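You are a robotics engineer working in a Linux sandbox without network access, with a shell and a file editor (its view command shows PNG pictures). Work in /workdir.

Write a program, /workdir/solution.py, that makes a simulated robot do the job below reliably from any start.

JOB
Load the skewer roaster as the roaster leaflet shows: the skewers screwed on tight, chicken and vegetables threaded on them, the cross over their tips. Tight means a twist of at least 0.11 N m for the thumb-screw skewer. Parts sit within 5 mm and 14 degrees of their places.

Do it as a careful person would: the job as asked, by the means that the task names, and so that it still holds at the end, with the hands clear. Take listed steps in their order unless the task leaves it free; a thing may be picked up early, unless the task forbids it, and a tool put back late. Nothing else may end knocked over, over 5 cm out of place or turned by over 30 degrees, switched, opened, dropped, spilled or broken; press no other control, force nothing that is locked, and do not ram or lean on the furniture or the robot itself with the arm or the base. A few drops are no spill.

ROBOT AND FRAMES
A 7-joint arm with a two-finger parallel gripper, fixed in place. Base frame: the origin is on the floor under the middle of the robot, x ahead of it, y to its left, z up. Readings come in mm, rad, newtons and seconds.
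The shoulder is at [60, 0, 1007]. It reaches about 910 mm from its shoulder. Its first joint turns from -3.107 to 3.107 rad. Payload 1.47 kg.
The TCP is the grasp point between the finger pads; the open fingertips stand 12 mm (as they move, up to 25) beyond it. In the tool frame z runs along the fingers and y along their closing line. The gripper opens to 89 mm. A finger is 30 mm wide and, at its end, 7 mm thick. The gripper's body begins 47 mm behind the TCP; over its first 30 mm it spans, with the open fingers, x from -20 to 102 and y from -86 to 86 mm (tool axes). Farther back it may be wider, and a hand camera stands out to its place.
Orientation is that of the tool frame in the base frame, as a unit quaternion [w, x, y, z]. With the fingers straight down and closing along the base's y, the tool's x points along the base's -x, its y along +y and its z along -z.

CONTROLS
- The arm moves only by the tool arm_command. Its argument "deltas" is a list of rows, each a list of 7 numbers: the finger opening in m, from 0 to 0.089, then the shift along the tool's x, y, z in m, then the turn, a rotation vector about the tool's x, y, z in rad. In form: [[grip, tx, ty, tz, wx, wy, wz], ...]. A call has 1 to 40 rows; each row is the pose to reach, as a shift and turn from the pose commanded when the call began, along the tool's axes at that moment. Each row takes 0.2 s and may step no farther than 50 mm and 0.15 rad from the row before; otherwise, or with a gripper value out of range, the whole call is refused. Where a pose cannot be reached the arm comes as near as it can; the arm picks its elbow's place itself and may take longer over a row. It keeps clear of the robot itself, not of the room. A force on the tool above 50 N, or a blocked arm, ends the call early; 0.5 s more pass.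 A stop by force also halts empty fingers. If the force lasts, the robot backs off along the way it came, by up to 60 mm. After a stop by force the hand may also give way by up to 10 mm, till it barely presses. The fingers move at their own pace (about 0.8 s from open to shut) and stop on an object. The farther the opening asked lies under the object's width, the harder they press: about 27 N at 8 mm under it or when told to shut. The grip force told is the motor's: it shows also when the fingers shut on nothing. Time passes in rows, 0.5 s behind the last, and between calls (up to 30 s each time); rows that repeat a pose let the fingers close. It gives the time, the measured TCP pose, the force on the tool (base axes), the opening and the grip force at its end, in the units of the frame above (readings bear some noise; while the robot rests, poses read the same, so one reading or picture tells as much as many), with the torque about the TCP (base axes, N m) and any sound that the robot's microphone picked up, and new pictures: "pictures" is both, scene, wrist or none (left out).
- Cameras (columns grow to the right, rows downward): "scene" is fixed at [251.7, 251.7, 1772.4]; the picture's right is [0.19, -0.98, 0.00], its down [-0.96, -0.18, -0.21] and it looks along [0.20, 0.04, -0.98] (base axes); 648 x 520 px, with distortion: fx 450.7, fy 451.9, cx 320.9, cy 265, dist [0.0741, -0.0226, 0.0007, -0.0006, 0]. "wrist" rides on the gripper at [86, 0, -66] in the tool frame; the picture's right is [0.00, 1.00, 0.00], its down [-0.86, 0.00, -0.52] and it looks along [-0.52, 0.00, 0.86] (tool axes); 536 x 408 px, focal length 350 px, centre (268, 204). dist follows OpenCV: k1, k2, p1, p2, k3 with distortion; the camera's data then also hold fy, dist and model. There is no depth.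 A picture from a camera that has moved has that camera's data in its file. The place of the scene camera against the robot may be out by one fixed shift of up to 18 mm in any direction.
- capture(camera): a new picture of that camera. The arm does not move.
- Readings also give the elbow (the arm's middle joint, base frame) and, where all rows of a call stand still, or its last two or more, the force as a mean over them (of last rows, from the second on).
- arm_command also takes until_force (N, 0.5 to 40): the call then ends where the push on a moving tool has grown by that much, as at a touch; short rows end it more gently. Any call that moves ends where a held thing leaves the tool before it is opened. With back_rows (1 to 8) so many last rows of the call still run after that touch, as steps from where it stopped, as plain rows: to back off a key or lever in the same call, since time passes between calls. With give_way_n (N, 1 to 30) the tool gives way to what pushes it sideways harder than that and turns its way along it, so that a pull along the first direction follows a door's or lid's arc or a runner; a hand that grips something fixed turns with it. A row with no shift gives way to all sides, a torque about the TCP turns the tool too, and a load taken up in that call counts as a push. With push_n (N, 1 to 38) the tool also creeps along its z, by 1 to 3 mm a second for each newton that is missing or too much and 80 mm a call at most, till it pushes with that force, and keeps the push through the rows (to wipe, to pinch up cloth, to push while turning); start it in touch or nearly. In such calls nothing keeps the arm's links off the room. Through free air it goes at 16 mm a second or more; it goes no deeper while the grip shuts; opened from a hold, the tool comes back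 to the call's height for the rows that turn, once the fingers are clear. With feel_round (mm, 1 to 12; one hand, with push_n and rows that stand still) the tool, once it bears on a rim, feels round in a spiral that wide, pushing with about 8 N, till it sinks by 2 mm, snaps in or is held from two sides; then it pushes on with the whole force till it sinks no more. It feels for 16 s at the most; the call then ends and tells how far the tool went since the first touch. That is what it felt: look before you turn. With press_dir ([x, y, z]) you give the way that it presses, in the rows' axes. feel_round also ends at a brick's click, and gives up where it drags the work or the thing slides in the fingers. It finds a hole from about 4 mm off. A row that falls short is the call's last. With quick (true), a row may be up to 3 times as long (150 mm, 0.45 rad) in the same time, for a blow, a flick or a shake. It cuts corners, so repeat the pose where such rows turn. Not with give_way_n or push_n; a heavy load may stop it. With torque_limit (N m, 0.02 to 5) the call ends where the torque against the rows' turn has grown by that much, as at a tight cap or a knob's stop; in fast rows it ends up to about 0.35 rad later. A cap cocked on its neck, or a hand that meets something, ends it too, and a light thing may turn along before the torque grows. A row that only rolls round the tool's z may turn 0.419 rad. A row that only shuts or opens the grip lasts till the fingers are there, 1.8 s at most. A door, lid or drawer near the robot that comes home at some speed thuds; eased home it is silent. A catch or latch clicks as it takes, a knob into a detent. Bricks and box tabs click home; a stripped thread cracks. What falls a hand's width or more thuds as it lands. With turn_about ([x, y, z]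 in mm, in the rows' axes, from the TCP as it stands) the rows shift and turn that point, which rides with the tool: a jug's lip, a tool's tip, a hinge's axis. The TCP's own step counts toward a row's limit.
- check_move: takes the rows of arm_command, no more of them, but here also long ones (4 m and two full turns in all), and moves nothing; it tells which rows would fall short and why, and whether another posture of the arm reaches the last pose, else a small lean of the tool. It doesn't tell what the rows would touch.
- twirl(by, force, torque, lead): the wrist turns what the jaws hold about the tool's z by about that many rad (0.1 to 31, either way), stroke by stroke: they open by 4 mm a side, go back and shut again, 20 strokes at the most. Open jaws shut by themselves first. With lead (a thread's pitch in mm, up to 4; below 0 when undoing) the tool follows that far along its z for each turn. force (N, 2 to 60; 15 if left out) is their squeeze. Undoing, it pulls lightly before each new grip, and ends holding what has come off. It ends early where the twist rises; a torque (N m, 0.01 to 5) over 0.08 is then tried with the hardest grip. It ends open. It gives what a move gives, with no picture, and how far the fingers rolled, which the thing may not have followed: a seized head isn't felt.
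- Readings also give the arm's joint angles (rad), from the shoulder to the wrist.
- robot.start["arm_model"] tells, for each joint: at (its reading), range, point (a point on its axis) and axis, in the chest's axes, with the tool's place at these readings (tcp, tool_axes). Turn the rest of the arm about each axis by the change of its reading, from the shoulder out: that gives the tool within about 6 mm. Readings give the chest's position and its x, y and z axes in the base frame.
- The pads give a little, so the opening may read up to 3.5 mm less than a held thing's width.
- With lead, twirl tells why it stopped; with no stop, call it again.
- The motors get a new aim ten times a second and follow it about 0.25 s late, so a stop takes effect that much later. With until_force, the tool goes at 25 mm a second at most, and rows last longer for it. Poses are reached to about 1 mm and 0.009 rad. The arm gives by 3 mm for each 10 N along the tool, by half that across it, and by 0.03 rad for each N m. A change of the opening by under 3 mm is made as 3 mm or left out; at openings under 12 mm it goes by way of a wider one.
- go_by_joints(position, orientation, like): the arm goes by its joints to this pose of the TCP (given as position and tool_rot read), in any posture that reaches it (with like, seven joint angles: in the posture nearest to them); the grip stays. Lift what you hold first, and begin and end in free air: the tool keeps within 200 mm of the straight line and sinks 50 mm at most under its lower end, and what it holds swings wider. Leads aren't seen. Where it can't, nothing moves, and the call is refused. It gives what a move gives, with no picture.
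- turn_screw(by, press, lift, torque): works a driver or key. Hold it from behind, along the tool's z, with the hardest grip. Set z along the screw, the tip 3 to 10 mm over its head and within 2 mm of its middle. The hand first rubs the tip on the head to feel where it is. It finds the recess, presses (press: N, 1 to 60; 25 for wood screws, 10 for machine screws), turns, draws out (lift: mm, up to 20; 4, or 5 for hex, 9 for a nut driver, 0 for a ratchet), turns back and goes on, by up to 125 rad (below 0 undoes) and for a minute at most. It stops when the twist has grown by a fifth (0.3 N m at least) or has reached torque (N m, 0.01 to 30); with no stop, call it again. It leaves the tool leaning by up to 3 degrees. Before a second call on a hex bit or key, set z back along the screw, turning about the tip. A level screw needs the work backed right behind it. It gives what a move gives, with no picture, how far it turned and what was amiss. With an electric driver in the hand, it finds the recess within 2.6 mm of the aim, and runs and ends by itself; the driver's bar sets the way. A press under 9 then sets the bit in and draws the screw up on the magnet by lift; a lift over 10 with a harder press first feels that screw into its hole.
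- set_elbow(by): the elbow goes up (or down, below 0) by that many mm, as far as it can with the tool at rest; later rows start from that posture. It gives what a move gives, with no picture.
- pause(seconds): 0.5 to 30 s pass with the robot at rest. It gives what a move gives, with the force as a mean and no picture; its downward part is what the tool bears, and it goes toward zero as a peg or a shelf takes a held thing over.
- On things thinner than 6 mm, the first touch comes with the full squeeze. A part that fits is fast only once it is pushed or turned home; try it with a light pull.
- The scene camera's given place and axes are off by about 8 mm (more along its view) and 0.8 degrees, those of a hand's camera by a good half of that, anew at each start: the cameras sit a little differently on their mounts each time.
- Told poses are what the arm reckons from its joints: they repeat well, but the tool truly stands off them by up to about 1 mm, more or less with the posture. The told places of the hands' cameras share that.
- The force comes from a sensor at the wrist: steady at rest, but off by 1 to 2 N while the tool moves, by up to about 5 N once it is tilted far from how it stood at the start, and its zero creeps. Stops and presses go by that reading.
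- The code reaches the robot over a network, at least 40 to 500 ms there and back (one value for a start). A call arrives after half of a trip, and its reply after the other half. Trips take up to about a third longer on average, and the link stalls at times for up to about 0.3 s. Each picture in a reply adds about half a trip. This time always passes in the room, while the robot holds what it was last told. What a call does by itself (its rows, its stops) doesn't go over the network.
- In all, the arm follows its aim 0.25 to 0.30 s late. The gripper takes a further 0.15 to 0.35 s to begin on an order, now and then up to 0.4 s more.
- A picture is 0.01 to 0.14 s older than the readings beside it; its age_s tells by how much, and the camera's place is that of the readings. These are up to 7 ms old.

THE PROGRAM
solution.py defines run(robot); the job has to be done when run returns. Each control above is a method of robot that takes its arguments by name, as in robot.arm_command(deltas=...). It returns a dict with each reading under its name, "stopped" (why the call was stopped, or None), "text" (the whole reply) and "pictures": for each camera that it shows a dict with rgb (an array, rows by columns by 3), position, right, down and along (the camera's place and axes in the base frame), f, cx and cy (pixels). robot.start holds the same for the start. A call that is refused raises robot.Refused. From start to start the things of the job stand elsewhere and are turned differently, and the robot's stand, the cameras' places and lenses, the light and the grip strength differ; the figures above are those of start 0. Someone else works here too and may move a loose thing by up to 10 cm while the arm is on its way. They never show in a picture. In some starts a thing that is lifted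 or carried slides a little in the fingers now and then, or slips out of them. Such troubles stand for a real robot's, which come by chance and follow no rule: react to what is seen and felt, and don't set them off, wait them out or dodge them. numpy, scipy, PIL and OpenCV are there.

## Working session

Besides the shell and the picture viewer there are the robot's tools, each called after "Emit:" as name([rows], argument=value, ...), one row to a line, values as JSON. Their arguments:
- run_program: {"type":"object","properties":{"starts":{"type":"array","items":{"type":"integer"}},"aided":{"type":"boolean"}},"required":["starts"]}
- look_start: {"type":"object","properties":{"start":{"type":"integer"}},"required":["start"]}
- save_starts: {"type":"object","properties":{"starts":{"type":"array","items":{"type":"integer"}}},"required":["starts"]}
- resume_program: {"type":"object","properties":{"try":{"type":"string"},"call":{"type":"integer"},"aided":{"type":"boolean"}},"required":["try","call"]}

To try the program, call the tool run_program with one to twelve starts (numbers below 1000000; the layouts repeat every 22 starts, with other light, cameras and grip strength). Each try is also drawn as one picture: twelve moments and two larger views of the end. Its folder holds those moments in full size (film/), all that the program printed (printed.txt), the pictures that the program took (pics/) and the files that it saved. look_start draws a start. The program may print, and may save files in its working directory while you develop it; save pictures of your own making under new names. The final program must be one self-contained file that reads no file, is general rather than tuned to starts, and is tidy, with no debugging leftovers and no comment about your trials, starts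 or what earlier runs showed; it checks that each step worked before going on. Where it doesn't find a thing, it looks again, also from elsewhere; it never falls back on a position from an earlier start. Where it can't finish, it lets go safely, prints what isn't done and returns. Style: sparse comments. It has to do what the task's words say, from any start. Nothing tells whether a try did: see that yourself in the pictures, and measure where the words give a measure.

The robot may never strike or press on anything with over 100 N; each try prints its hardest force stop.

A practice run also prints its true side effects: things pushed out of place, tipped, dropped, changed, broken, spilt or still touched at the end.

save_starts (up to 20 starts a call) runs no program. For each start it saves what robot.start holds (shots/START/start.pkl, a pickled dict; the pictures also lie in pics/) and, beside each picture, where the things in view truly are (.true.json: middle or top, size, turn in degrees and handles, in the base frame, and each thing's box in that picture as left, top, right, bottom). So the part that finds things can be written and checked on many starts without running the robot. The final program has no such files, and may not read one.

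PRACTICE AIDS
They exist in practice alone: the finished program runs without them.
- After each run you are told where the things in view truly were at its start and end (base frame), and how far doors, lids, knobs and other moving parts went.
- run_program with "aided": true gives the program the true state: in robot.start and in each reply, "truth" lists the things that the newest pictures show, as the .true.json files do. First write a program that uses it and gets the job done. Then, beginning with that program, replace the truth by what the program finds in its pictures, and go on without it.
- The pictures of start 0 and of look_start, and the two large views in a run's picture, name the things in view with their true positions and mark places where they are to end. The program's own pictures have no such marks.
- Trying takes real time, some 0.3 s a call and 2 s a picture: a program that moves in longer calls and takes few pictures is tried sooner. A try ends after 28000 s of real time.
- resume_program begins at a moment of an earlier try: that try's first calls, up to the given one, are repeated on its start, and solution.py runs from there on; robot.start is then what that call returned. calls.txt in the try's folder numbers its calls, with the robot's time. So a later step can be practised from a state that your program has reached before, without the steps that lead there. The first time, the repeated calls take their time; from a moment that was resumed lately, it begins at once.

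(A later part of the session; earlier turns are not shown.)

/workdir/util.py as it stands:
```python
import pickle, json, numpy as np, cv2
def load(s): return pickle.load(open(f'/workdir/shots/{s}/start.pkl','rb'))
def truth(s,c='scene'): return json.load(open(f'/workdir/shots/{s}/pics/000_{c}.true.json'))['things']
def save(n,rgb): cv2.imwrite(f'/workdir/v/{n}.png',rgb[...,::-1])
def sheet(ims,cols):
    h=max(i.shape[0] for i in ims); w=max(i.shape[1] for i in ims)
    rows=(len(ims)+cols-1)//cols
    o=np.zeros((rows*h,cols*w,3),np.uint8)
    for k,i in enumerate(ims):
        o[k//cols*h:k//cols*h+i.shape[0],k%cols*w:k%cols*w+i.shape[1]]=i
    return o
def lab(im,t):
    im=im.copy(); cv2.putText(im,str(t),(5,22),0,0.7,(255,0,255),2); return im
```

```bash
cd /workdir && sed -n 400,780p src/i_job.py; cat harness.py
```

```text
        """Surveys a spot, and stands up a part of this kind that lies there."""
        views = self.survey(spot, distance, lean)
        for _ in range(3):
            part = self.find_fallen(kind, views, spot, 0.6 * distance) if kind != "cross" and self.missing(kind) else None
            plan = part and self.lying_grasp(part)
            if not plan:
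                return
            spot, distance = self.stand_up(part, *plan), 300
            views = self.survey(spot, distance, 0.1)

    def best_lying(self, kind, views, centre, half):
        """The best score for a lying part in these views, once the known things are masked out."""
        for x, y, radius, top in self.obstacles():
            if kind != "skewer" or top > self.counter + 45:
                for view in views:
                    view.hide(np.concatenate([circle(np.array([x, y, z]), radius, 12).points for z in (self.counter, top)]))
        return max((find_lying(view, kind, centre, half, self.counter) for view in views), key=lambda each: each[0])

    def find_fallen(self, kind, views, centre, half):
        for _ in range(3):
            score, part = self.best_lying(kind, views, centre, half)
            note('lying', score, part)  # dev
            if score < (0.78 if kind == "skewer" else 0.45):
                break
            self.register(self.look_around(part.foot, 260, (-0.7, 0.7)), part.foot, 130, kind)
            above = self.look_at(part.foot, 240, self.arm.pose.yaw, 0.55)
            score, near = self.best_lying(kind, [above], part.foot, 30)
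            note('lying close', score, near)  # dev
            if score > 0.58 and (kind != "skewer" or abs(wrap(near.yaw - part.yaw)) < 0.4):
                return near
            for view in views:
                view.hide(circle(part.foot, 25, 12).points)
        return None

    def lying_grasp(self, part):
        """The grasp across a lying part that lets it swing furthest upright, and the lean after that swing."""
        swing, least = (1.65, 1.25) if part.kind == "skewer" else (1.3, 1.05)
        points, obstacles = hand_points(APPROACH[part.kind] + 3), self.obstacles()
        options = []
        for side in (1, -1):
            for lean in np.linspace(*LEAN_RANGE, 32):
                pose = pose_with(np.array([0, 0, fingertip(30) - 9]), part.foot, part.yaw + (side < 0) * np.pi, lean)
                pose = pose.shifted(max(self.counter + 6 - (pose.position + points @ pose.axes.T)[:, 2].min(), 0) * UP)
                room = clearance(pose, points, obstacles)
                if room > -3 and reachable(pose) and reachable(pose.shifted(50 * UP)):
                    for way in (side,) if part.kind == "skewer" else (1, -1):
                        end = np.clip(lean + way * swing, *LEAN_RANGE)
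                        merit = abs(end - lean) if abs(end - lean) > least else -abs(lean - 0.3) / 10
                        options.append((merit + min(room, 6) / 40 - abs(lean) / 100, pose, end if merit > 0 else lean))
        note('lying grasp', len(options), max(options, key=lambda option: option[0], default=None))  # dev
        return max(options, key=lambda option: option[0])[1:] if options else None

    def stand_up(self, part, grasp, lean):
        """Swings a lying part upright, or with no change of lean only brings it nearer; returns its new place."""
        arm, kind = self.arm, part.kind
        arm.opening = APPROACH[kind] + 3
        self.travel(grasp.shifted(45 * UP))
        if arm.feel(grasp.shifted(-5 * UP if kind == "skewer" else 0), 3, 4):
            arm.move(arm.pose.shifted(1.5 * UP))
        self.shut_on(kind)
        height = lying_height(kind) if lean == grasp.lean else FOOD_H.get(kind, 2 * LYING_GRIP) / 2
        foot = (part.foot - arm.position) @ tool_axes(arm.reading) - height * UP @ attitude(0, lean)
        self.held = Held(part._replace(foot=at(part.foot, self.counter + TRAY_FLOOR)), grasp._replace(lean=lean), foot)
        note('lying grip', arm.width, arm.squeeze, arm.position - grasp.position)  # dev
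        self.check_grip()
        arm.move(arm.pose.shifted(45 * UP), 10)
        self.check_grip()
        place = self.put_back().foot
        self.travel(arm.view_pose(place, 300, arm.pose.yaw))
        self.things.pop()
        return place

    # Skewers

    def nut_pose(self, stud, yaw):
        return pose_with(NUT_GRIP, studs(self.dish)[stud] + (WASHER_Z + NUT_H - 4) * UP, yaw, NUT_LEAN)

    def nut_yaw(self, stud, others):
        """The yaw to begin tightening at, and how much room the hand has through the turn."""
        outward, places = self.dish[3] + stud * QUARTER, studs(self.dish)
        obstacles = self.leaflet + [post for thing in self.things if thing.kind != "skewer" for post in posts(thing)]
        obstacles += [post for other in others for post in posts(Thing("skewer", places[other] + WASHER_Z * UP, 0))]
        options = [(-np.inf, outward)]
        for change in np.arange(-3.1, 3.2, 0.1):
            poses = [self.nut_pose(stud, outward + change + each) for each in (NUT_SWEEP / 2, 0, -NUT_SWEEP / 2)]
            if all(reachable(pose) and reachable(pose.shifted(115 * UP)) for pose in poses):
                room = min(clearance(pose, hand_points(40), obstacles) for pose in poses)
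                options.append((min(room, 15) - 2 * abs(change), poses[0].yaw))
        return max(options)

    def skewer_order(self):
        """The order of the studs that leaves the hand most room at each nut; far from the skewers first."""
        rooms = {}

        def merit(order):
            for k, stud in enumerate(order):
                key = stud, frozenset(order[:k])
                if key not in rooms:
                    rooms[key] = self.nut_yaw(*key)[0]
            worst = min(rooms[stud, frozenset(order[:k])] for k, stud in enumerate(order))
            return min(worst, 8) + sum(k * places[stud] @ right for k, stud in enumerate(order)) / 200

        places, right = studs(self.dish) - self.dish[:3], heading(self.back - QUARTER)
        return max(permutations(range(4)), key=merit)

    def screw_on(self, stud):
        self.fetch("skewer")
        yaw = azimuth(studs(self.dish)[stud]) + STROKE / 2

        def over_stud(height):
            return self.carrying(studs(self.dish)[stud] + (STUD_Z + height) * UP, yaw)

        self.hover(lambda: over_stud(14))
        if not self.catch_thread(over_stud):
            if self.hover(lambda: over_stud(14)) > 1.5 or not self.catch_thread(over_stud):
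                raise Trouble("the thread does not catch")
        self.held = None
        self.stacks[stud] = ["skewer"]
        self.arm.grip(14.0)

    def catch_thread(self, over_stud):
        """Sets the nut on the stud, turns it once, and pulls lightly to see whether it holds."""
        arm = self.arm
        arm.move(over_stud(3), 6)
        touched = arm.feel(over_stud(-5), 0.7, 2.5)
        note('stud', touched, arm.position - over_stud(0).position, self.held.foot)  # dev
        if not touched:
            raise Trouble("the nut does not meet the stud")
        start = over_stud(0).at_height(arm.position[2] - 0.5)
        arm.follow([start] + rolled(start, 0, -STROKE) + rolled(start, -STROKE, -STROKE) * 2)
        before = arm.force()
        arm.feel(arm.pose.shifted(3 * UP), 0.7, 5)
        risen = arm.position[2] - start.position[2]
        note('pull', risen, before, arm.force())  # dev
        return risen < 1.7

    def run_down(self, stud):
        """Spins the skewer down by its rod, which slips in the fingers once the nut is seated."""
        arm, half = self.arm, STROKE / 2
        place = studs(self.dish)[stud]
        middle = grasp_pose(Thing("skewer", place + (STUD_Z - 1) * UP, 0), azimuth(place), 0.0)
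        if np.linalg.norm(arm.position - middle.position) > 15:
            arm.opening = APPROACH["skewer"]
            self.travel(middle.shifted(50 * UP))
        arm.move(middle, 10)
        for _ in range(int((STUD_Z - WASHER_Z) / PITCH * 2 * np.pi / STROKE) + 1):
            lower = middle.shifted(-UP)
            back, forth = rolled(middle, 0, half), rolled(lower, half, -half)
            parts = ((back, 14.0), (back[-1:], 0.0), (rolled(lower, half, half) + forth, 0.0),
                     (forth[-1:], 14.0), (rolled(lower, -half, 0), 14.0))
            stopped = arm.follow([pose for poses, _ in parts for pose in poses],
                                 [opening for poses, opening in parts for _ in poses])
            if stopped:
                raise Trouble("the arm was stopped: " + stopped)
            middle = lower
        arm.grip(APPROACH["skewer"])
        arm.move(arm.pose.shifted(50 * UP), 15)

    def torque_on_nut(self, stud, readings):
        """The clockwise torque that the sensor shows about the stud, as a mean of some readings."""
        values = []
        for _ in range(readings):
            self.arm.rest(1)
            lever = (self.arm.position - studs(self.dish)[stud]) / 1000
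            values.append(self.arm.reading["torque"][2] + np.cross(lever, self.arm.force())[2])
        return np.mean(values)

    def tighten(self, stud):
        arm = self.arm
        arm.opening = 40.0
        for _ in range(3):
            room, yaw = self.nut_yaw(stud, [other for other in range(4) if other != stud and self.stacks[other]])
            if room < -6:
                raise Trouble("there is no room to grip the nut")
            self.travel(self.nut_pose(stud, yaw).shifted(115 * UP), pictures="wrist")
            if self.track_dish(self.view()):
                break
            self.find_dish_again()
        else:
            raise Trouble("the dish does not stay in place")
        arm.move(self.nut_pose(stud, yaw).shifted(115 * UP))
        tight = any(self.turn_nut(stud, yaw) for _ in range(8))
        arm.move(arm.pose.shifted(115 * UP), 20)
        if not tight:
            raise Trouble("the skewer is not tight")

    def turn_nut(self, stud, yaw):
        """One pull on the nut; tells whether it has come tight."""
        arm = self.arm
        if arm.feel(self.nut_pose(stud, yaw), 5, 5):
            raise Trouble("the fingers met something over the nut")
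        zero = self.torque_on_nut(stud, 3)
        arm.grip(0.0)
        if abs(arm.width - 2 * NUT_R) > 3.5:
            raise Trouble("the nut is not in the fingers")
        torque, past = 0.0, 0
        log = []  # dev
        for turned in np.linspace(0, NUT_SWEEP, 8)[1:]:
            arm.follow([self.nut_pose(stud, yaw - turned)])
            if torque < TIGHT:
                torque = self.torque_on_nut(stud, 1) - zero
                if torque > TIGHT - 0.02:
                    torque = (torque + 2 * (self.torque_on_nut(stud, 2) - zero)) / 3
                log.append(round(torque, 3))  # dev
            else:
                past += 1
                if past == 2:
                    break
        arm.grip(40.0)
        creep = max(self.torque_on_nut(stud, 3) - zero, 0)
        note('tighten', twist(arm.pose), turned, np.array(log), 'zero', zero, 'creep', creep)  # dev
        return torque >= TIGHT and torque - creep >= TIGHT - 0.025

    # Food

    def placing_yaw(self, foot, part_yaw):
        """The tool's yaw that sets the held part square with part_yaw, with most room."""
        thing, grasp, _ = self.held
        points = hand_points(APPROACH[thing.kind])
        obstacles = [post for post in self.obstacles() if apart(post, foot) > 5]
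        options = []
        for yaw in grasp.yaw + part_yaw - thing.yaw + QUARTER * np.arange(4):
            pose = self.carrying(foot, yaw)
            if reachable(pose) and reachable(pose.at_height(self.counter + TIP_Z + 70)):
                options.append((min(clearance(pose, points, obstacles), 8) - 2 * abs(twist(pose)), yaw))
        if not options:
            raise Trouble(f"the {thing.kind}'s place is out of reach")
        return max(options)[1]

    def slip_on(self, pose_at, seat, lowest):
        """Lowers the held part over the tips; pose_at(height) has its foot that far over them."""
        arm = self.arm

        def sink(height, step):
            return arm.sink(pose_at(height).position[2], step)

        for ahead in (0, -3, 3):
            if ahead and self.hover(lambda: pose_at(32)) > 3:
                break
            arm.move(pose_at(3).shifted(ahead * heading(pose_at(0).yaw)), 10)
            if sink(-11, 1) or sink(-11, 1):
                fast = max(lowest, seat + 4)
                if fast < -13 and not (sink(fast, 3) or sink(fast, 2)):
                    break
                if lowest < fast:
                    sink(lowest, 1)
                note('down', arm.position - pose_at(seat).position, 'lowest', lowest - seat, 'twist', twist(arm.pose))  # dev
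                return
            note('blocked', ahead, arm.position - pose_at(0).position)  # dev
        raise Trouble(f"the {self.held.thing.kind} does not go down over the tip")

    def release_on(self, pose_at, seat, lowest):
        """Slips the held part on, takes any sideways strain off it, and lets go."""
        arm, unloaded = self.arm, self.arm.force()
        try:
            self.slip_on(pose_at, seat, lowest)
            strain = at(arm.force() - unloaded, 0)
            if np.linalg.norm(strain) > 1.5:
                arm.follow([arm.pose.shifted(1.3 * unit(strain))] * 2)
                note('strain', strain, arm.force() - unloaded)  # dev
        except Trouble:
            if self.holding():
                raise
        self.let_go()

    def thread(self, stud, kind):
        arm = self.arm
        self.fetch(kind)
        seat = self.stack_height(stud) - TIP_Z
        yaw = self.placing_yaw(studs(self.dish)[stud] + (TIP_Z + max(seat, -60)) * UP, self.dish[3] + QUARTER / 2)

        def over_tip(height):
            return self.carrying(studs(self.dish)[stud] + (TIP_Z + height) * UP, yaw)

        self.hover(lambda: over_tip(32))
        points, rods = hand_points(GRIP[kind]), [self.stack_posts(each)[0] for each in range(4)]
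        body = points[points[:, 2] < -40]
        tips = [(x, y, 10, top) for x, y, _, top in rods]
        lowest = next((height for height in np.arange(seat - 4, -11) if clearance(over_tip(height), body, tips) > 2.5), -11)
        self.release_on(over_tip, seat, lowest)
        self.stacks[stud].append(kind)
        top = studs(self.dish)[stud] + self.stack_height(stud) * UP
        view = self.look_at(top, 230, yaw)
        shows = food_kind(view.sample(view.rgb, top_face(top)))
        if shows != kind:
            self.stacks[stud].pop()
            self.dropped = Thing(kind, self.dish[:3], 0.0)
            raise Trouble(f"the {kind} does not show on its skewer")

    # The cross

    def cap(self):
        self.fetch("cross")
        seat = self.stack_height(0) - TIP_Z
        first = self.placing_yaw(self.dish[:3] + (TIP_Z + seat) * UP, self.dish[3])

        def over_tips(height):
            thing, grasp, _ = self.held
            yaw = first + wrap(grasp.yaw + self.dish[3] - thing.yaw - first, QUARTER)
            return self.carrying(self.dish[:3] + (TIP_Z + height) * UP, yaw)

        self.hover(lambda: over_tips(14))
        self.release_on(over_tips, seat, seat + 1.5)
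        self.arm.opening = OPEN
        views = self.look_around(self.dish[:3] + 100 * UP, 260, (-0.8, 0.8))
        goal = self.dish + [0, 0, self.stack_height(0) + PLATE_H, 0]
        cross = fit_cross(views, goal)
        note('cross', cross.x[:4] - goal, cross.x[4:], cross.support)  # dev
        if cross.support < 0.5 or np.abs(cross.x[:3] - goal[:3]).max() > 4:
            self.dropped = Thing("cross", self.dish[:3], 0.0)
            raise Trouble("the cross does not sit on the skewers")

    # The whole

    def recover(self):
        """Leaves the hand empty and over the things."""
        arm = self.arm
        for _ in range(2):
            if self.held and self.holding():
                with suppress(Trouble):
                    self.put_back()
        if self.held:
            self.dropped = Thing(self.held.thing.kind, at(arm.position, self.counter), 0.0)
            self.held = None
        if arm.opening < arm.width + 4:
            arm.grip(min(arm.width + 10, OPEN))
        for _ in range(2):
            with suppress(Trouble):
                return arm.move(arm.pose.at_height(max(arm.position[2], self.counter + 175)), 20)

    def attempt(self, step, *arguments):
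        for tries_left in range(7, -1, -1):
            try:
                checkpoint(self, step.__name__, arguments)  # dev
                return step(*arguments)
            except Trouble as trouble:
                note('TROUBLE', trouble)  # dev
                self.recover()
                if isinstance(trouble, Hopeless) or not tries_left:
                    raise

    def find_everything(self):
        self.attempt(self.find_dish)
        self.attempt(self.take_stock)

    def fit_skewers(self):
        for stud in self.skewer_order():
            for step in (self.screw_on, self.run_down, self.tighten):
                self.attempt(step, stud)

    def thread_chicken(self):
        for stud in range(4):
            self.attempt(self.thread, stud, "chicken")

    def thread_vegetables(self):
        front_right = int(round(wrap(self.back - 1.5 * QUARTER - self.dish[3]) / QUARTER))
        for stud in range(4):
            self.attempt(self.thread, stud, "courgette" if (stud - front_right) % 2 else "pepper")

    def fit_cross(self):
        self.attempt(self.cap)


def run(robot):
    job = Job(robot)
    steps = [("finding the parts", job.find_everything), ("the skewers", job.fit_skewers),
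             ("the first chicken", job.thread_chicken), ("the vegetables", job.thread_vegetables),
             ("the second chicken", job.thread_chicken), ("the cross", job.fit_cross)]
    for index, (_, step) in enumerate(steps):
        try:
            step()
        except Trouble as trouble:
            print(f"Stopped, since {trouble}. Not done: {', '.join(name for name, _ in steps[index:])}.")
            return
    print("The roaster is loaded.")


# ======== dev harness
import pickle, traceback, time as _time
np.set_printoptions(suppress=True, linewidth=200, precision=2)
_LOG = open('log.txt', 'w')
class Proxy:
    def __init__(self, robot):
        self.robot = robot; self.start = robot.start; self.Refused = robot.Refused; self.n = 0
        self.out = open('log.pkl', 'wb'); self.keep('start', {}, robot.start)
    def keep(self, name, kw, r):
        d = {k: v for k, v in r.items() if k != 'pictures'}
        d['pictures'] = {c: {k: v for k, v in p.items() if k != 'rgb'} for c, p in (r.get('pictures') or {}).items()}
        d['n'] = self.n; d['call'] = name; d['kw'] = {k: (v[-1], len(v)) if k == 'deltas' else v for k, v in kw.items()}; d['tag'] = TAG[0]
        pickle.dump(d, self.out); self.out.flush(); self.last = r
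        if r.get('truth'): self.truth = r['truth']
        if r.get('stopped'): note('STOP', r['stopped'][:70])
        for l in r.get('text', '').split('\n'):
            if 'sound' in l or 'heard' in l or 'thud' in l: note('SOUND', l)
    def __getattr__(self, name):
        def f(**kw):
            r = getattr(self.robot, name)(**kw); self.n += 1; self.keep(name, kw, r); return r
        return f
TAG = ['']; PX = [None]
def note(*a):
    print(PX[0].n if PX[0] else 0, *[round(float(x), 3) if isinstance(x, (float, np.floating)) else x for x in a], file=_LOG, flush=True)
_run = run
def run(robot):
    PX[0] = Proxy(robot); t = _time.process_time()
    try: _run(PX[0])
    except Exception: note(traceback.format_exc()); print(traceback.format_exc()[-600:])
    note('END calls', PX[0].n, 'sim', PX[0].last['time'], 'cpu', _time.process_time() - t)
def truth_error(thing):
    T = [t for t in getattr(PX[0], 'truth', []) if thing.kind in t['name']]
    if not T: return ''
    t = min(T, key=lambda t: apart(t['centre'], thing.foot))
    return 'ERR %s %.0f' % (thing.foot - at(t['centre'], t['foot_top_z'][0]), np.degrees(wrap(thing.yaw - np.radians(t['yaw']), QUARTER)))
def truth_in_hand(view, kind, foot):
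    T = [t for t in (PX[0].last.get('truth') or []) if kind in t['name']]
    if not T: return ''
    t = min(T, key=lambda t: np.linalg.norm(t['centre'] - foot))
    return 'TRUE %s tilt %s' % ((np.array(t['centre']) - t['size'][2] / 2 * UP - foot) @ view.tool, t.get('tilt'))

def checkpoint(job, name, arguments):
    TAG[0] = name; note('==', name, *arguments)
    state = {k: v for k, v in vars(job).items() if k not in ('robot', 'arm')}
    state['things'] = [tuple(t) for t in job.things]; state['bumps'] = [tuple(b) for b in job.bumps]
    state['stock'] = [tuple(t) for t in job.stock]
    state['dropped'] = job.dropped and tuple(job.dropped); state['held'] = None
    with open('states.pkl', 'ab') as f: pickle.dump((PX[0].n, name, arguments, state, vars(job.arm.mount), job.arm.opening), f)
def restore(robot, run_name, call):
    f = open('/workdir/runs/%s/states.pkl' % run_name, 'rb')
    while True:
        n, name, arguments, state, mount, opening = pickle.load(f)
        if n == call: break
    if 'wrist' not in (robot.start.get('pictures') or {}):
        robot.start = robot.arm_command(deltas=[[opening / 1000, 0, 0, 0, 0, 0, 0]], pictures='both')
    job = Job(robot); vars(job).update(state); vars(job.arm.mount).update(mount); job.arm.opening = opening
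    job.things = [Thing(*t) for t in job.things]; job.bumps = [Pose(*b) for b in job.bumps]
    job.stock = [Thing(*t) for t in job.stock]
    job.dropped = job.dropped and Thing(*job.dropped)
    return job
```

```bash
cd /workdir && cat src/c_dish.py src/d_steel.py src/e_food.py src/f_fallen.py; cat lg.sh
```

```text
# ---------------------------------------------------------------- the dish

def find_rim(picture, z, centre, half):
    """The best place for the red rim, and the share of it that shows there."""
    grid = ground(centre, half + 110, 3.0, z + RIM_Z)
    red = picture.sample(picture.red / (picture.rgb[..., 0] + 40), grid) * picture.shows(grid)
    thin = cv2.morphologyEx(red, cv2.MORPH_TOPHAT, cv2.getStructuringElement(cv2.MORPH_ELLIPSE, (9, 9)))
    marked = cv2.dilate(((thin > 0.1) & (red > 0.12)).astype(np.uint8), np.ones((3, 3)))
    r = radii(120, 3.0)
    score = mean_over(marked, np.abs(r - RIM_R - 1) < 2) - mean_over(marked, np.abs(r - 84) < 5)
    return peaks(score, grid, -1, 1, 1)[0]


def studs(dish):
    return dish[:3] + STUD_CIRCLE * heading(dish[3] + QUARTER * np.arange(4))


def find_studs(views, centre):
    """The dish's yaw, at which the washers' outlines show best."""
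    angles = np.radians(np.arange(90))
    places = [studs(np.r_[centre, angle]) + WASHER_Z * UP for angle in angles]
    washer = circle(0, WASHER_R, 24)
    points = np.array(places)[:, :, None] + washer.points
    return angles[sum(clearness(view, points, washer.along).mean((1, 2)) for view in views).argmax()]


def rim_outline(view, dish):
    bead = circle(dish[:3] + RIM_Z * UP, RIM_R, 120)
    away = facing_away(view, bead)
    side = unit(np.cross(bead.points - view.place, bead.along))
    side *= np.sign((side * bead.out).sum(1, keepdims=True))
    enamel = circle(dish[:3] + ENAMEL_Z * UP, ENAMEL_R, 120)
    return [Edge(bead.points + RIM_BEAD * side, bead.along, side, away > 0.1, "red"),
            Edge(bead.points - RIM_BEAD * side, bead.along, -side, away < 0.15, "red"),
            Edge(enamel.points, enamel.along, -enamel.out, away > 0.25, "red")]


def washer_outline(view, stud):
    top = circle(stud + WASHER_Z * UP, WASHER_R, 32)
    return [top._replace(shown=facing_away(view, top) > -0.05)]


def finger_outline(view):
    edges, pad = [], view.opening / 2 + 0.45
    for side in (-1, 1):
        for start, end, out in (([-11, pad, 11.9], [10, pad, 11.9], [0, -1, 0]),
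                                ([-14.9, pad, 8], [-14.9, pad, -8], [0, -1, 0]),
                                ([15, pad + 3, 12], [15, pad + 5.5, 12], [0, 0, 1])):
            start, end, out = (np.array(v) * [1, side, 1] for v in (start, end, out))
            edge = line(view.world(start), view.world(end), 8, view.tool @ out)
            edges.append(edge._replace(channel="grey", sign=-1))
    return edges


def calibrate(views, mount, dish):
    """Fits the camera's mount and the dish's pose together, to the dish and the fingertips."""
    def outline(view, x, parts):
        mount.correct(x[4:])
        edges = rim_outline(view, x[:4])
        if parts > 0:
            edges += [edge for stud in studs(x[:4]) for edge in washer_outline(view, stud)]
        return edges + (finger_outline(view) if parts > 1 else [])

    slack = np.array([30, 30, 30, 0.1, 5, 5, 5, 1, 1, 1])
    x = np.r_[dish[:3], 0, np.zeros(6)]
    x = fit(views, lambda v, x: outline(v, x, 0), x, slack, (24, 12, 6)).x
    mount.correct(x[4:])
    x[3] = find_studs(views, x[:3])
    x = fit(views, lambda v, x: outline(v, x, 1), x, slack, (6, 3)).x
    result = fit(views, lambda v, x: outline(v, x, 2), x, slack, (16, 5, 2))
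    mount.correct(result.x[4:])
    return result._replace(x=result.x[:4])


def find_leaflet(views, centre, back):
    """The middle of the leaflet's foot, where wood turns to paper, the way it leans, and how clear it is."""
    def warmth(view, grid):
        colours = view.sample(view.rgb, grid)
        return (colours[..., 0] - colours[..., 2]) / (colours.max(2) + 5)

    around = ground(centre + 200 * heading(back), 400, 8.0, centre[2])
    paper, wood = np.quantile(np.concatenate([warmth(view, around)[view.shows(around)] for view in views]), (0.1, 0.7))
    depths, sides = np.meshgrid(np.arange(80, 320, 3.0), np.arange(-450, 450, 3.0))
    kernel = np.tile(np.r_[np.ones(8), 0, -np.ones(8)], (int(LEAFLET_HALF / 1.5), 1)).astype(np.float32)
    found = []
    for yaw in back + np.radians(np.arange(-45, 46, 1.5)):
        grid = centre + depths[..., None] * heading(yaw) + sides[..., None] * heading(yaw + QUARTER)
        total, weight = np.zeros((2,) + depths.shape, np.float32)
        for view in views:
            shown = view.shows(grid)
            total += shown * np.clip(4 * (warmth(view, grid) - paper) / (wood - paper) - 2, -1, 1)
            weight += shown
        score = cv2.filter2D(total / np.maximum(weight, 1), -1, kernel / np.abs(kernel).sum())
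        found += [(foot, yaw, value) for foot, value in peaks(score - (np.abs(sides) > 220), grid, -1, 1, 1)]
    return max(found, key=lambda each: each[2])


# ---------------------------------------------------------------- skewers and the cross

def upright_edges(view):
    """From 0 to 1: how clearly each pixel lies on an edge that is upright in the room."""
    rows, columns = np.indices(view.grey.shape)
    points = view.place + 300 * view.ray(np.stack([columns, rows], -1))
    up = unit(view.project(points + UP) - view.project(points))
    dx, dy = view.slopes
    across = np.abs(dx * up[..., 1:] - dy * up[..., :1]).max(2)
    along = np.abs(dx * up[..., :1] + dy * up[..., 1:]).max(2)
    return cv2.dilate(np.clip((across - 2 * along) / 0.04, 0, 1).astype(np.float32), np.ones((2, 2)))


def find_rods(views, centre, half, floor):
    """Feet of upright skewers: places over which several views show both flanks of a rod."""
    grid = ground(centre, half, 1.5, floor)
    total, weight = np.zeros((2,) + grid.shape[:2])
    for view in views:
        edges = upright_edges(view)
        side = ROD_R * unit(np.cross(grid - view.place, UP))
        aside = np.linalg.norm((grid - view.place)[..., :2], axis=-1) > 25
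        for height in np.linspace(NUT_H + 8, SKEWER_H - 10, 7):
            points = grid + height * UP
            shown = view.shows(points) & aside
            total += shown * np.minimum(view.sample(edges, points + side), view.sample(edges, points - side))
            weight += shown
    return peaks(total / np.maximum(weight, 14), grid, 0.4, 24, 12)


def rod_outline(view, foot, axis=UP, low=NUT_H + 5, high=SKEWER_H - 8, count=16):
    return flanks(view, foot + low * axis, foot + high * axis, ROD_R, count)


def nut_outline(view, foot, axes=np.eye(3)):
    axis = axes[:, 2]
    top, bottom = circle(foot + NUT_H * axis, NUT_R - 0.2, 24, axes), circle(foot, NUT_R - 0.2, 24, axes)
    return [top, bottom._replace(shown=(unit(view.place - foot) * bottom.out).sum(1) > 0.1)] + flanks(
        view, foot + 3 * axis, foot + (NUT_H - 3) * axis, NUT_R - 0.2, 4)


def fit_skewer(views, foot):
    """Where an upright skewer's foot stands."""
    x = fit(views, rod_outline, foot, (5, 5, 0.01), (4, 2)).x
    return fit(views, lambda view, x: rod_outline(view, x) + nut_outline(view, x), x, (5, 5, 5), (4, 2))


def locate_skewers(views, centre, half, counter):
    fits = [fit_skewer(views, foot) for foot, _ in find_rods(views, centre, half, counter + TRAY_FLOOR)]
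    return [Thing("skewer", each.x, 0.0) for each in fits if each.support > 0.72 and each.seen > 80]


def plate_outline(top, axes):
    """The cross's flat part: the sides and ends of its arms, and their eyes."""
    edges = []
    for k in range(4):
        along, across = heading(k * QUARTER) @ axes.T, heading((k + 1) * QUARTER) @ axes.T
        end = top + ARM_LENGTH * along
        edges += [line(top + 22 * along + side * ARM_HALF * across, end - 2 * along + side * ARM_HALF * across,
                       10, side * across) for side in (-1, 1)]
        edges += [line(end - 7 * across, end + 7 * across, 4, along), circle(top + STUD_CIRCLE * along, EYE_R, 12, axes)]
    return edges


def knob_outline(top, axes):
    return [circle(top + (CROSS_H - PLATE_H - 0.3) * axes[:, 2], KNOB_R, 24, axes)]


def find_knobs(views, centre, half, floor):
    """Places at the height of the cross's knob where the views agree on a circle of its size."""
    step = 1.5
    grid = ground(centre, half + KNOB_R, step, floor + CROSS_H)
    score = 0
    for angle in np.arange(0, np.pi, np.pi / 8):
        clear = sum(clearness(view, grid, heading(angle + QUARTER)) for view in views)
        shift = np.round(KNOB_R / step * heading(angle)[1::-1]).astype(int)
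        score = score + np.minimum(np.roll(clear, shift, (0, 1)), np.roll(clear, -shift, (0, 1)))
    return [at(place, floor + PLATE_H) for place, _ in peaks(score, grid, 0, 12, 10)]


def find_cross(views, centre, half, floor):
    """The place and yaw at which the cross's outline shows best."""
    yaws = np.radians(np.arange(0, 90, 2))
    outlines = [plate_outline(np.zeros(3), turn(yaw * UP)) + 3 * knob_outline(np.zeros(3), np.eye(3)) for yaw in yaws]
    points, along = (np.array([np.concatenate([edge[k] for edge in edges]) for edges in outlines]) for k in (0, 1))
    options = []
    for top in find_knobs(views, centre, half, floor):
        score = sum(np.sqrt(clearness(view, top + points, along)).mean(1) for view in views)
        options.append((score.max(), np.r_[top, yaws[score.argmax()]]))
    return [cross for _, cross in sorted(options, key=lambda option: -option[0])[:2]]


def fit_cross(views, cross):
    """The middle of the plate's top, its yaw, and its tilt about x and y."""
    return fit(views, lambda view, x: plate_outline(x[:3], turn([*x[4:], 0]) @ turn(x[3] * UP)),
               np.r_[cross, 0, 0][:6], (5, 5, 2, 0.1, 0.03, 0.03), (8, 5, 3, 2))


def locate_cross(views, centre, half, counter):
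    fits = [fit_cross(views, cross) for cross in find_cross(views, centre, half, counter + TRAY_FLOOR)]
    found = sorted((each for each in fits if each.support > 0.68 and each.seen > 100), key=lambda each: -each.support)
    return [Thing("cross", each.x[:3] - PLATE_H * UP, each.x[3]) for each in found[:1]]


# ---------------------------------------------------------------- food

def food_kind(colours):
    """Tells the food by the hue of its least glaring pixels; None if they are of no food."""
    colours = colours.reshape(-1, 3)
    saturation = np.ptp(colours, axis=1) / (colours.max(1) + 5)
    r, g, b = colours[saturation >= np.quantile(saturation, 0.6)].mean(0)
    hue = (g - b) / max(r - b, 1)
    kind = "pepper" if hue < 0.18 else "chicken" if hue < 0.76 else "courgette"
    coloured = np.quantile(saturation, 0.8) > (0.15 if hue > 0.9 else 0.22)
    return kind if coloured and b < min(r, g) + 25 else None


def top_face(hole, axes=np.eye(3)):
    return np.concatenate([circle(hole, radius, 16, axes).points for radius in (7, 10, 13)])


def find_food(view, centre, half, floor):
    """The kind and the top of each piece whose hole shows in this view."""
    grid = ground(centre, half, 1.0, floor + 22)
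    bright = cv2.GaussianBlur(view.sample(view.rgb.max(2), grid), (0, 0), 1.0) + 8
    ring = (np.abs(radii(9, 1.0) - 7.5) < 0.7).astype(np.uint8)
    score = (1 - bright / cv2.erode(bright, ring)) * cv2.erode(view.shows(grid).astype(np.uint8), ring)
    found = []
    for point, _ in peaks(score, grid, 0.3, 20, 24):
        kind = food_kind(view.sample(view.rgb, top_face(point)))
        if kind:
            found.append((kind, view.on_level(view.project(point), floor + FOOD_H[kind])))
    return found


def hole_outline(hole, radius):
    edge = circle(hole, radius, 20)
    return [edge._replace(out=-edge.out, channel="bright")]


def fit_hole(views, hole, slack):
    """The middle of a piece's hole, at its top."""
    result = fit(views, lambda view, x: hole_outline(x[:3], x[3]), np.r_[hole, HOLE_R], (*slack, 0.5), (6, 3, 2))
    return result._replace(x=result.x[:3])


def hole_yaw(views, hole):
    """The yaw of a piece's flats, from the corners of its square hole."""
    angles = np.linspace(0, 2 * np.pi, 48, endpoint=False)
    points = hole + np.arange(1, 6.6, 0.25)[:, None, None] * heading(angles)
    corners = 0j
    for view in views:
        if view.shows(points).all():
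            light = view.sample(view.rgb.max(2), points)
            inside, outside = light[:4].mean(), np.quantile(light[-4:], 0.2)
            dark = np.clip(2 * (outside - light) / max(outside - inside, 5) - 0.6, 0, 1)
            corners += (dark.sum(0) * np.exp(4j * angles)).mean()
    return np.angle(-corners) / 4


def meeting_point(views, points):
    """Where the views' lines of sight to these points come nearest to each other."""
    sights = [unit(point - view.place) for view, point in zip(views, points)]
    normals = [np.eye(3) - np.outer(sight, sight) for sight in sights]
    return np.linalg.solve(sum(normals) + 1e-4 * np.eye(3),
                           sum(n @ point for n, point in zip(normals, points)) + 1e-4 * np.mean(points, 0))


def locate_food(views, centre, half, counter):
    """The pieces whose holes show in two views or more."""
    groups = []
    for view in views:
        for kind, top in find_food(view, centre, half, counter + TRAY_FLOOR):
            group = next((group for group in groups if apart(group[0][2], top) < 11), None)
            if group is None:
                groups.append([(view, kind, top)])
            else:
                group.append((view, kind, top))
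    things = []
    for group in groups:
        if len(group) > 1:
            showing, kinds, tops = zip(*group)
            kind = max(kinds, key=kinds.count)
            hole = fit_hole(showing, meeting_point(showing, tops), (5, 5, 5))
            foot = hole.x - (FOOD_H[kind] - HOLE_SUNK) * UP
            if hole.support > 0.6 and -4 < foot[2] - counter < DISH_FLOOR + 6:
                things.append(Thing(kind, foot, hole_yaw(showing, hole.x)))
    return things


# ---------------------------------------------------------------- parts that lie on their side

def lying_height(kind):
    return NUT_R - 2 if kind == "skewer" else FOOD_R


def patch(image, lengthwise, sideways):
    """For each point of a grid, the mean over a rectangle given by two spans in mm from that point."""
    spans = np.round(np.array([lengthwise, sideways]) / LYING_STEP).astype(int)
    size = spans[:, 1] - spans[:, 0] + 1
    return np.roll(cv2.blur(image, size.tolist(), anchor=(0, 0)), -spans[::-1, 0], (0, 1))


def food_rater(view, kind):
    """Rates the points of a grid by how well the piece's colour fills a rectangle of its size there."""
    tint = (view.logs[..., 0] - view.logs[..., 1]) * (-1 if kind == "courgette" else 1)
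    tint = np.clip((tint - np.quantile(tint[view.free > 0], 0.88)) / 0.15, 0, 1) * view.free
    half = FOOD_H[kind] / 2

    def rate(grid):
        filled = view.sample(tint, grid)
        return (1.8 * patch(filled, (1 - half, half - 1), (1 - FOOD_R, FOOD_R - 1))
                - 1.3 * patch(filled, (-half - 5, half + 5), (-FOOD_R - 5, FOOD_R + 5)))

    return rate


def skewer_rater(view):
    """Rates the points of a grid by how clearly the flanks of a rod and the outline of a nut show there."""
    foot, top, tip = np.array([0, NUT_H, SKEWER_H]) - LYING_GRIP
    layers = np.dstack([view.logs[..., ::2], view.free])

    def rate(grid):
        image = view.sample(layers, grid)
        dx, dy = (np.maximum(*cv2.split(np.abs(cv2.Sobel(image, -1, *order)))[:2]) / 8 for order in ((1, 0), (0, 1)))
        along, across = (cv2.dilate(np.clip((a - 2 * b) / 0.06, 0, 1) * image[..., 2], np.ones((3, 3)))
                         for a, b in ((dy, dx), (dx, dy)))

        def sides(start, end, radius):
            return [patch(along, (start, end), (y, y)) for y in (-radius, radius)]

        beyond = np.maximum(np.minimum(*sides(foot - 25, foot - 8, ROD_R)), np.minimum(*sides(tip + 10, tip + 27, ROD_R)))
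        rod = np.minimum(*sides(top + 4, tip - 10, ROD_R)) - 0.5 * beyond
        nut = np.minimum(*np.subtract(sides(foot + 3, top - 3, NUT_R), 0.6 * np.array(sides(top + 8, top + 45, NUT_R))))
        ends = np.minimum(*(patch(across, (x - 1, x + 1), (-10, 10)) for x in (foot, top)))
        return np.cbrt(np.maximum(rod, 0) * np.maximum(nut, 0) * (0.25 + ends))

    return rate


def find_lying(view, kind, centre, half, counter):
    """The best score for a lying part, and the part: where to grip its axis, and the way its top points."""
    rate = skewer_rater(view) if kind == "skewer" else food_rater(view, kind)
    found = []
    for yaw in np.radians(np.arange(0, 360, 3) if kind == "skewer" else np.arange(0, 180, 6)):
        grid = ground(centre, half + 70, LYING_STEP, counter + lying_height(kind) + 2, yaw)
        margin = (slice(int(70 / LYING_STEP), -int(70 / LYING_STEP)),) * 2
        found += [(score, Thing(kind, point, yaw)) for point, score in peaks(rate(grid)[margin], grid[margin], -1, 1, 1)]
    return max(found, key=lambda each: each[0])


#!/bin/bash
# lg.sh RUN from to
cut -c1-220 runs/$1/log.txt | sed 's/np.float64//g; s/array//g' | awk -v a=${2:-0} -v b=${3:-99999} '$1+0>=a && $1+0<=b' | grep -v "STOP stopped in row.*as much\|STOP.*changed by as" | tr -s ' '
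```

```bash
cd /workdir && ls runs | tail -20 && ./lg.sh 022_start64 0 9999 | tail -60
```

```text
019_start53
019_start54
019_start55
019_start56
019_start58
019_start59
020_start60
020_start61
020_start62
020_start63
020_start64
020_start65
021_start60
021_start61
021_start62
021_start63
022_start61
022_start62
022_start64
022_start65
135 survey [401.2 301.3 738.75] ['pe', 'sk', 'sk']
135 RESULT skewer missing False []
136 redo [ 0.15 -0.32 -2.04] 0.012
139 refine [-0.05 0.04 -0.17] 0.967 1.0 20
139 take [ 82.6 454.69 742.28] twist 0.583 lean 0.0 room 29.693 ERR [ 0.6 -0.31 -1.72] -1
141 grip 37.1 5.8 [-0.1 0.51 0.29]
142 in hand 0 [-0.13 0.25 -0.48] [] 1.0 grip 37.1 4.9 TRUE [ 1.08 0.23 -2.03] tilt 0
146 DROP chicken
146 == regain chicken
147 redo [-0.34 -2.26 0.23] 0.008
152 redo [-0.5 0.31 1.1 ] 0.005
154 survey [257.6 410.2 738.75] ['co', 'ch', 'ch', 'ch', 'pe', 'co', 'pe', 'ch', 'ch', 'sk']
154 lying 0.951 Thing(kind='chicken', foot=([231.46, 432.73, 759.75]), yaw=(2.4085543677521746))
157 lying close 1.002 Thing(kind='chicken', foot=([228.43, 434.93, 759.75]), yaw=(2.5132741228718345))
157 lying grasp 128 ((1.448), Pose(position=([225.91, 436.76, 775.09]), yaw=(2.5132741228718345), lean=(-0.2)), (1.1))
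160 lying grip 36.0 2.8 [ 0.29 0.34 -0.39]
166 redo [ 0. -0.9 0.2] 0.004
168 redo [0.48 1.06 0.24] 0.007
170 redo [-154.91 86.43 -31.37] 0.007
171 redo [-144.01 80.53 -29.57] 0.008
172 redo [-132.31 74.53 -28.27] 0.012
173 redo [ 58.31 99.1 -71.2 ] 1.529
174 redo [ 56.61 96.3 -71.1 ] 1.513
175 redo [ 54.21 95.4 -70.4 ] 1.489
177 redo [-0.97 -0.64 0.36] 0.008
180 survey [ 82.27 455.64 742.67] ['co', 'ch', 'ch', 'ch']
180 RAISED Thing(kind='chicken', foot=([412.32, 691.91, 739.33]), yaw=(0.6190195591545582))
181 redo [ 1.12 -1.26 -0.12] 0.006
182 RESULT chicken missing False []
182 TROUBLE there is no room to look
184 == regain chicken
184 RAISED Thing(kind='chicken', foot=([412.32, 691.91, 739.33]), yaw=(0.6190195591545582))
185 RESULT chicken missing False []
185 TROUBLE there is no room to look
187 == regain chicken
187 RAISED Thing(kind='chicken', foot=([412.32, 691.91, 739.33]), yaw=(0.6190195591545582))
188 RESULT chicken missing False []
188 TROUBLE there is no room to look
190 == regain chicken
190 RAISED Thing(kind='chicken', foot=([412.32, 691.91, 739.33]), yaw=(0.6190195591545582))
191 RESULT chicken missing False []
191 TROUBLE there is no room to look
193 == regain chicken
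193 RAISED Thing(kind='chicken', foot=([412.32, 691.91, 739.33]), yaw=(0.6190195591545582))
194 RESULT chicken missing False []
194 TROUBLE there is no room to look
196 == regain chicken
196 RAISED Thing(kind='chicken', foot=([412.32, 691.91, 739.33]), yaw=(0.6190195591545582))
197 RESULT chicken missing False []
197 TROUBLE there is no room to look
199 == regain chicken
199 RAISED Thing(kind='chicken', foot=([412.32, 691.91, 739.33]), yaw=(0.6190195591545582))
200 RESULT chicken missing False []
200 TROUBLE there is no room to look
202 == regain chicken
202 RAISED Thing(kind='chicken', foot=([412.32, 691.91, 739.33]), yaw=(0.6190195591545582))
203 RESULT chicken missing False []
203 TROUBLE there is no room to look
205 GAVE UP there is no room to look
207 END calls 207 sim 539.7 cpu 74.383
```

```bash
cd /workdir && cat exp_drop.py && cat dev.py && ./lg.sh 022_start62 0 9999 | tail -50
```

```text
def run(robot):
    job = Job(robot); arm = job.arm; job.find_everything()
    rng = np.random.default_rng(int(job.dish[0] * 100))
    def regain(kind):
        try:
            dropped, job.dropped = job.dropped, None
            if dropped: job.search(kind, dropped.foot, 330, 0.1)
            for t in [t for t in job.things if t.kind == kind and t.kind != 'skewer' and all(apart(t.foot, p) > 8 for p in job.level_places(kind))][:1]:
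                note('RAISED', t); job.take(t); job.put_back()
        finally:
            note('RESULT', kind, 'missing', job.missing(kind), [(t['name'][:9], t['centre'], t['tilt']) for t in PX[0].truth if 3 < t['tilt'] < 175])
    for kind in ["skewer", "chicken", "chicken", "skewer", "chicken"]:
        try:
            things = [t for t in job.things if t.kind == kind and job.best_grasp(t)[0] < 100]
            if not things: continue
            job.take(things[rng.integers(len(things))])
            goal = job.carrying(job.dish[:3] + (TIP_Z + 32 if kind != "skewer" else 32) * UP, azimuth(job.dish[:3]) + (2.5 if kind == "skewer" else 0))
            def go(poses, **o):
                k = int(rng.integers(3, max(4, int(len(poses) * 0.6))))
                poses = poses[:k + 3]
                if kind == "chicken":
                    poses = [p._replace(lean=p.lean + min(0.1 * i, 0.8)) for i, p in enumerate(poses)]
                arm.follow(poses, [arm.opening] * (k - 1) + [60.0] * (len(poses) - k + 1))
            arm.go = go; job.travel(goal); del arm.go
            arm.grip(70.0); job.recover(); note('DROP', kind)
            job.attempt(regain, kind)
        except Trouble as e:
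            note('GAVE UP', e); vars(arm).pop('go', None); job.recover()
import pickle,numpy as np,cv2,time,glob
from util import save,sheet,lab
np.set_printoptions(suppress=True,linewidth=200,precision=2)
exec(''.join(open(f).read() for f in sorted(glob.glob('/workdir/src/*.py'))))
def draw(view,edges,z=3,box=None):
    im=cv2.resize(view.rgb.astype(np.uint8),None,fx=z,fy=z,interpolation=cv2.INTER_CUBIC)
    U=[]
    for e in edges:
        uv=(view.project(e.points)+.5)*z-.5; sh=np.broadcast_to(e.shown,len(uv)); U.append(uv)
        for p,s in zip(uv,sh):
            if s: cv2.circle(im,(int(p[0]*8),int(p[1]*8)),8,(0,255,0),-1,cv2.LINE_AA,3)
    if box:
        U=np.concatenate(U); c=(U.min(0)+U.max(0))/2; im=cv2.getRectSubPix(im,box,tuple(map(float,c)))
    return im
def setup(d):
    T,L=pickle.load(open(f'/workdir/runs/{d}/log.pkl','rb')); m=Mount(L[0]); V=[View(l,m) for l in L]
    for v,l in zip(V,L): v.tag=l['tag']
    B=[v for v in V if v.tag=='base']; c=find_rim(B[0],740,B[0].tcp,200)[0]
    r=calibrate([B[i] for i in (0,1,2,4)],m,at(c,740)); return T,V,m,r
def readlog(d):
    L=[]; f=open(f'/workdir/runs/{d}/log.pkl','rb')
    while True:
        try: L.append(pickle.load(f))
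        except EOFError: break
    for c in ('wrist','scene'):
        fs=sorted(glob.glob(f'/workdir/runs/{d}/pics/*_{c}.png'),key=lambda f:int(f.split('/')[-1].split('_')[0])); ls=[l for l in L if c in l['pictures']]
        for l,f in zip(ls[::-1],fs[::-1]): l['pictures'][c]['file']=f
    return L
def full(d,l):
    l=dict(l); l['pictures']={c:dict(p,rgb=cv2.imread(p['file'])[...,::-1].copy()) for c,p in l['pictures'].items()}; return l
def data(d):
    L=readlog(d); m=Mount(L[0]); V=[]
    for l in L[1:]:
        if 'wrist' in l['pictures']:
            v=View(full(d,l),m); v.tag=l['tag']; v.n=l['n']; v.truth=l.get('truth'); V.append(v)
    B=[v for v in V if v.tag=='base'][:4]; c=find_rim(B[0],740,B[0].tcp,200)[0]
    r=calibrate(B,m,at(c,740)); T={}
    for l in L:
        for t in l.get('truth') or []: T[t['name'],tuple(t['centre'])]=t
    return list(T.values()),V,m,r
def note(*a): pass
def lastviews(d,L,m,lo,hi):
    """views of calls lo..hi, keeping the last of each redo group"""
    ls=[l for l in L[lo:hi+1] if 'wrist' in l['pictures']]
    keep=[l for l,k in zip(ls,ls[1:]+[None]) if k is None or np.linalg.norm(np.subtract(k['position'],l['position']))>8 or abs(np.dot(k['tool_rot'],l['tool_rot']))<0.999]
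    V=[]
    for l in keep:
        v=View(full(d,l),m); v.n=l['n']; v.truth=l.get('truth'); V.append(v)
    return V
def marks(d,word): return [int(t.split()[0]) for t in open(f'/workdir/runs/{d}/log.txt') if word in t and t[0].isdigit()]
def base(d):
    L=readlog(d); m=Mount(L[0]); n=marks(d,' dish Fit')[0]
    B=lastviews(d,L,m,1,n)[-4:]; c=find_rim(B[0],740,B[0].on_level(B[0].middle,740),130)[0]
    return L,m,calibrate(B,m,at(c,740))
def drops():
    cases=pickle.load(open('/workdir/drops.pkl','rb'))
    for c in cases:
        for v in c['V']+c['D']:
            v.rgb=v.rgb.astype(np.float32); r,g,b=v.rgb.transpose(2,0,1); v.red=(r-g)-0.7*np.abs(g-b); v.grey,v.bright=v.rgb.mean(2),np.minimum(v.rgb.max(2),140); v.free=v.free.astype(np.float32); v.unmasked=v.unmasked.astype(np.float32)
        yield c
35 redo [0.35 0.03 0.88] 0.005
38 survey [ 440.5 -376.9 739.55] ['sk', 'sk', 'sk', 'cr']
38 lying 0.929 Thing(kind='skewer', foot=([ 398.63, -355.08, 752.4 ]), yaw=(2.5656340004316642))
40 redo [-0.85 -0.27 0.19] 0.002
42 lying close 0.981 Thing(kind='skewer', foot=([ 401.97, -356.78, 752.4 ]), yaw=(2.670353755551324))
42 lying grasp 0 None
42 RESULT skewer missing True []
43 redo [ 0.83 -0.21 -1.59] 0.008
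46 refine [ 0.06 -0.05 -0.17] 1.0 1.0 20
46 take [560.88 123.65 743.37] twist -0.653 lean 0.0 room 17.66 ERR [-0.12 -0.35 -0.63] -0
48 grip 36.8 7.1 [0.62 0.35 0.51]
49 in hand 0 [-0.05 -0.61 -0.18] [] 0.85 grip 36.8 6.8 TRUE [ 0.16 -0.41 -0.73] tilt 0
53 DROP chicken
53 == regain chicken
56 survey [550.3 -20.6 739.55] ['co', 'co', 'ch', 'pe', 'pe', 'ch', 'ch', 'ch', 'ch', 'ch', 'ch']
56 RAISED Thing(kind='chicken', foot=([575.83, 34.74, 743.74]), yaw=(-0.04921237914116686))
59 refine [-0.01 -0.05 0.07] 1.0 1.0 20
59 take [576.06 34.58 743.63] twist -0.199 lean 0.0 room 11.306 ERR [ 0.06 -0.42 -0.37] 1
61 grip 37.1 5.5 [ 0.04 0.32 -0.05]
62 in hand 0 [ 0.08 -0.25 0.25] [] 0.75 grip 37.1 5.5 TRUE [-0.34 -0.58 -0.67] tilt 0
67 RESULT chicken missing False []
68 redo [-0.95 0.39 0.35] 0.003
71 refine [ 0.05 0.08 -0.05] 1.0 1.0 20
71 take [507.08 203.16 739.33] twist 1.281 lean 0.0 room 27.559 ERR [ 0.08 -0.84 -0.67] 1
73 grip 36.8 6.3 [ 0.02 -0.46 -0.15]
74 in hand 0 [ 0.03 -0.05 0.01] [] 0.95 grip 36.8 6.9 TRUE [ 1.14 -0.31 -1.03] tilt 0
74 GAVE UP a move was refused: row 3 steps farther than a row can; nothing moved
75 redo [ 0.3 -0.9 -0.13] 0.004
83 redo [2.14 0.01 0.33] 0.004
86 redo [ 0.51 -0.95 0.61] 0.002
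87 refine [ 0.04 0.04 -0.24] 0.955 0.946 74
87 take [ 321.73 -511.81 743.16] twist 0.051 lean 0.0 room 33.621 ERR [-0.27 -0.81 -0.84] 2
89 grip 4.9 26.0 [-0.53 0.51 -0.24]
90 in hand 0 [ 0.15 0.01 -0.01] [] 0.905 grip 4.9 26.1 TRUE [-0.23 -0.55 -0.7 ] tilt 0
91 SOUND heard: thud
94 redo [-0.9 0.38 -0.65] 0.007
95 DROP skewer
95 == regain skewer
98 survey [ 422.1 -342.9 739.55] ['sk', 'cr']
98 lying 0.83 Thing(kind='skewer', foot=([ 398.54, -359.16, 752.4 ]), yaw=(2.5132741228718345))
101 lying close 0.944 Thing(kind='skewer', foot=([ 401.96, -358.24, 752.4 ]), yaw=(2.6179938779914944))
101 lying grasp 0 None
101 RESULT skewer missing True [('thumb-scr', [340.0, -403.0, 764.0], 83)]
102 redo [1.45 0.34 1.3 ] 0.005
106 refine [-0.14 0.01 -0.28] 1.0 1.0 20
106 take [658.51 147.1 739.8 ] twist 2.153 lean 0.0 room 20.617 ERR [ 0.51 0.1 -0.2 ] 1
108 grip 36.8 6.2 [-0.21 -0.2 -0.03]
109 in hand 0 [ 0.18 -0.16 0.5 ] [] 1.0 grip 36.8 7.0 TRUE [ 0.29 -0.1 -0.55] tilt 0
109 GAVE UP a move was refused: row 4 steps farther than a row can; nothing moved
116 END calls 116 sim 360.0 cpu 65.924
```

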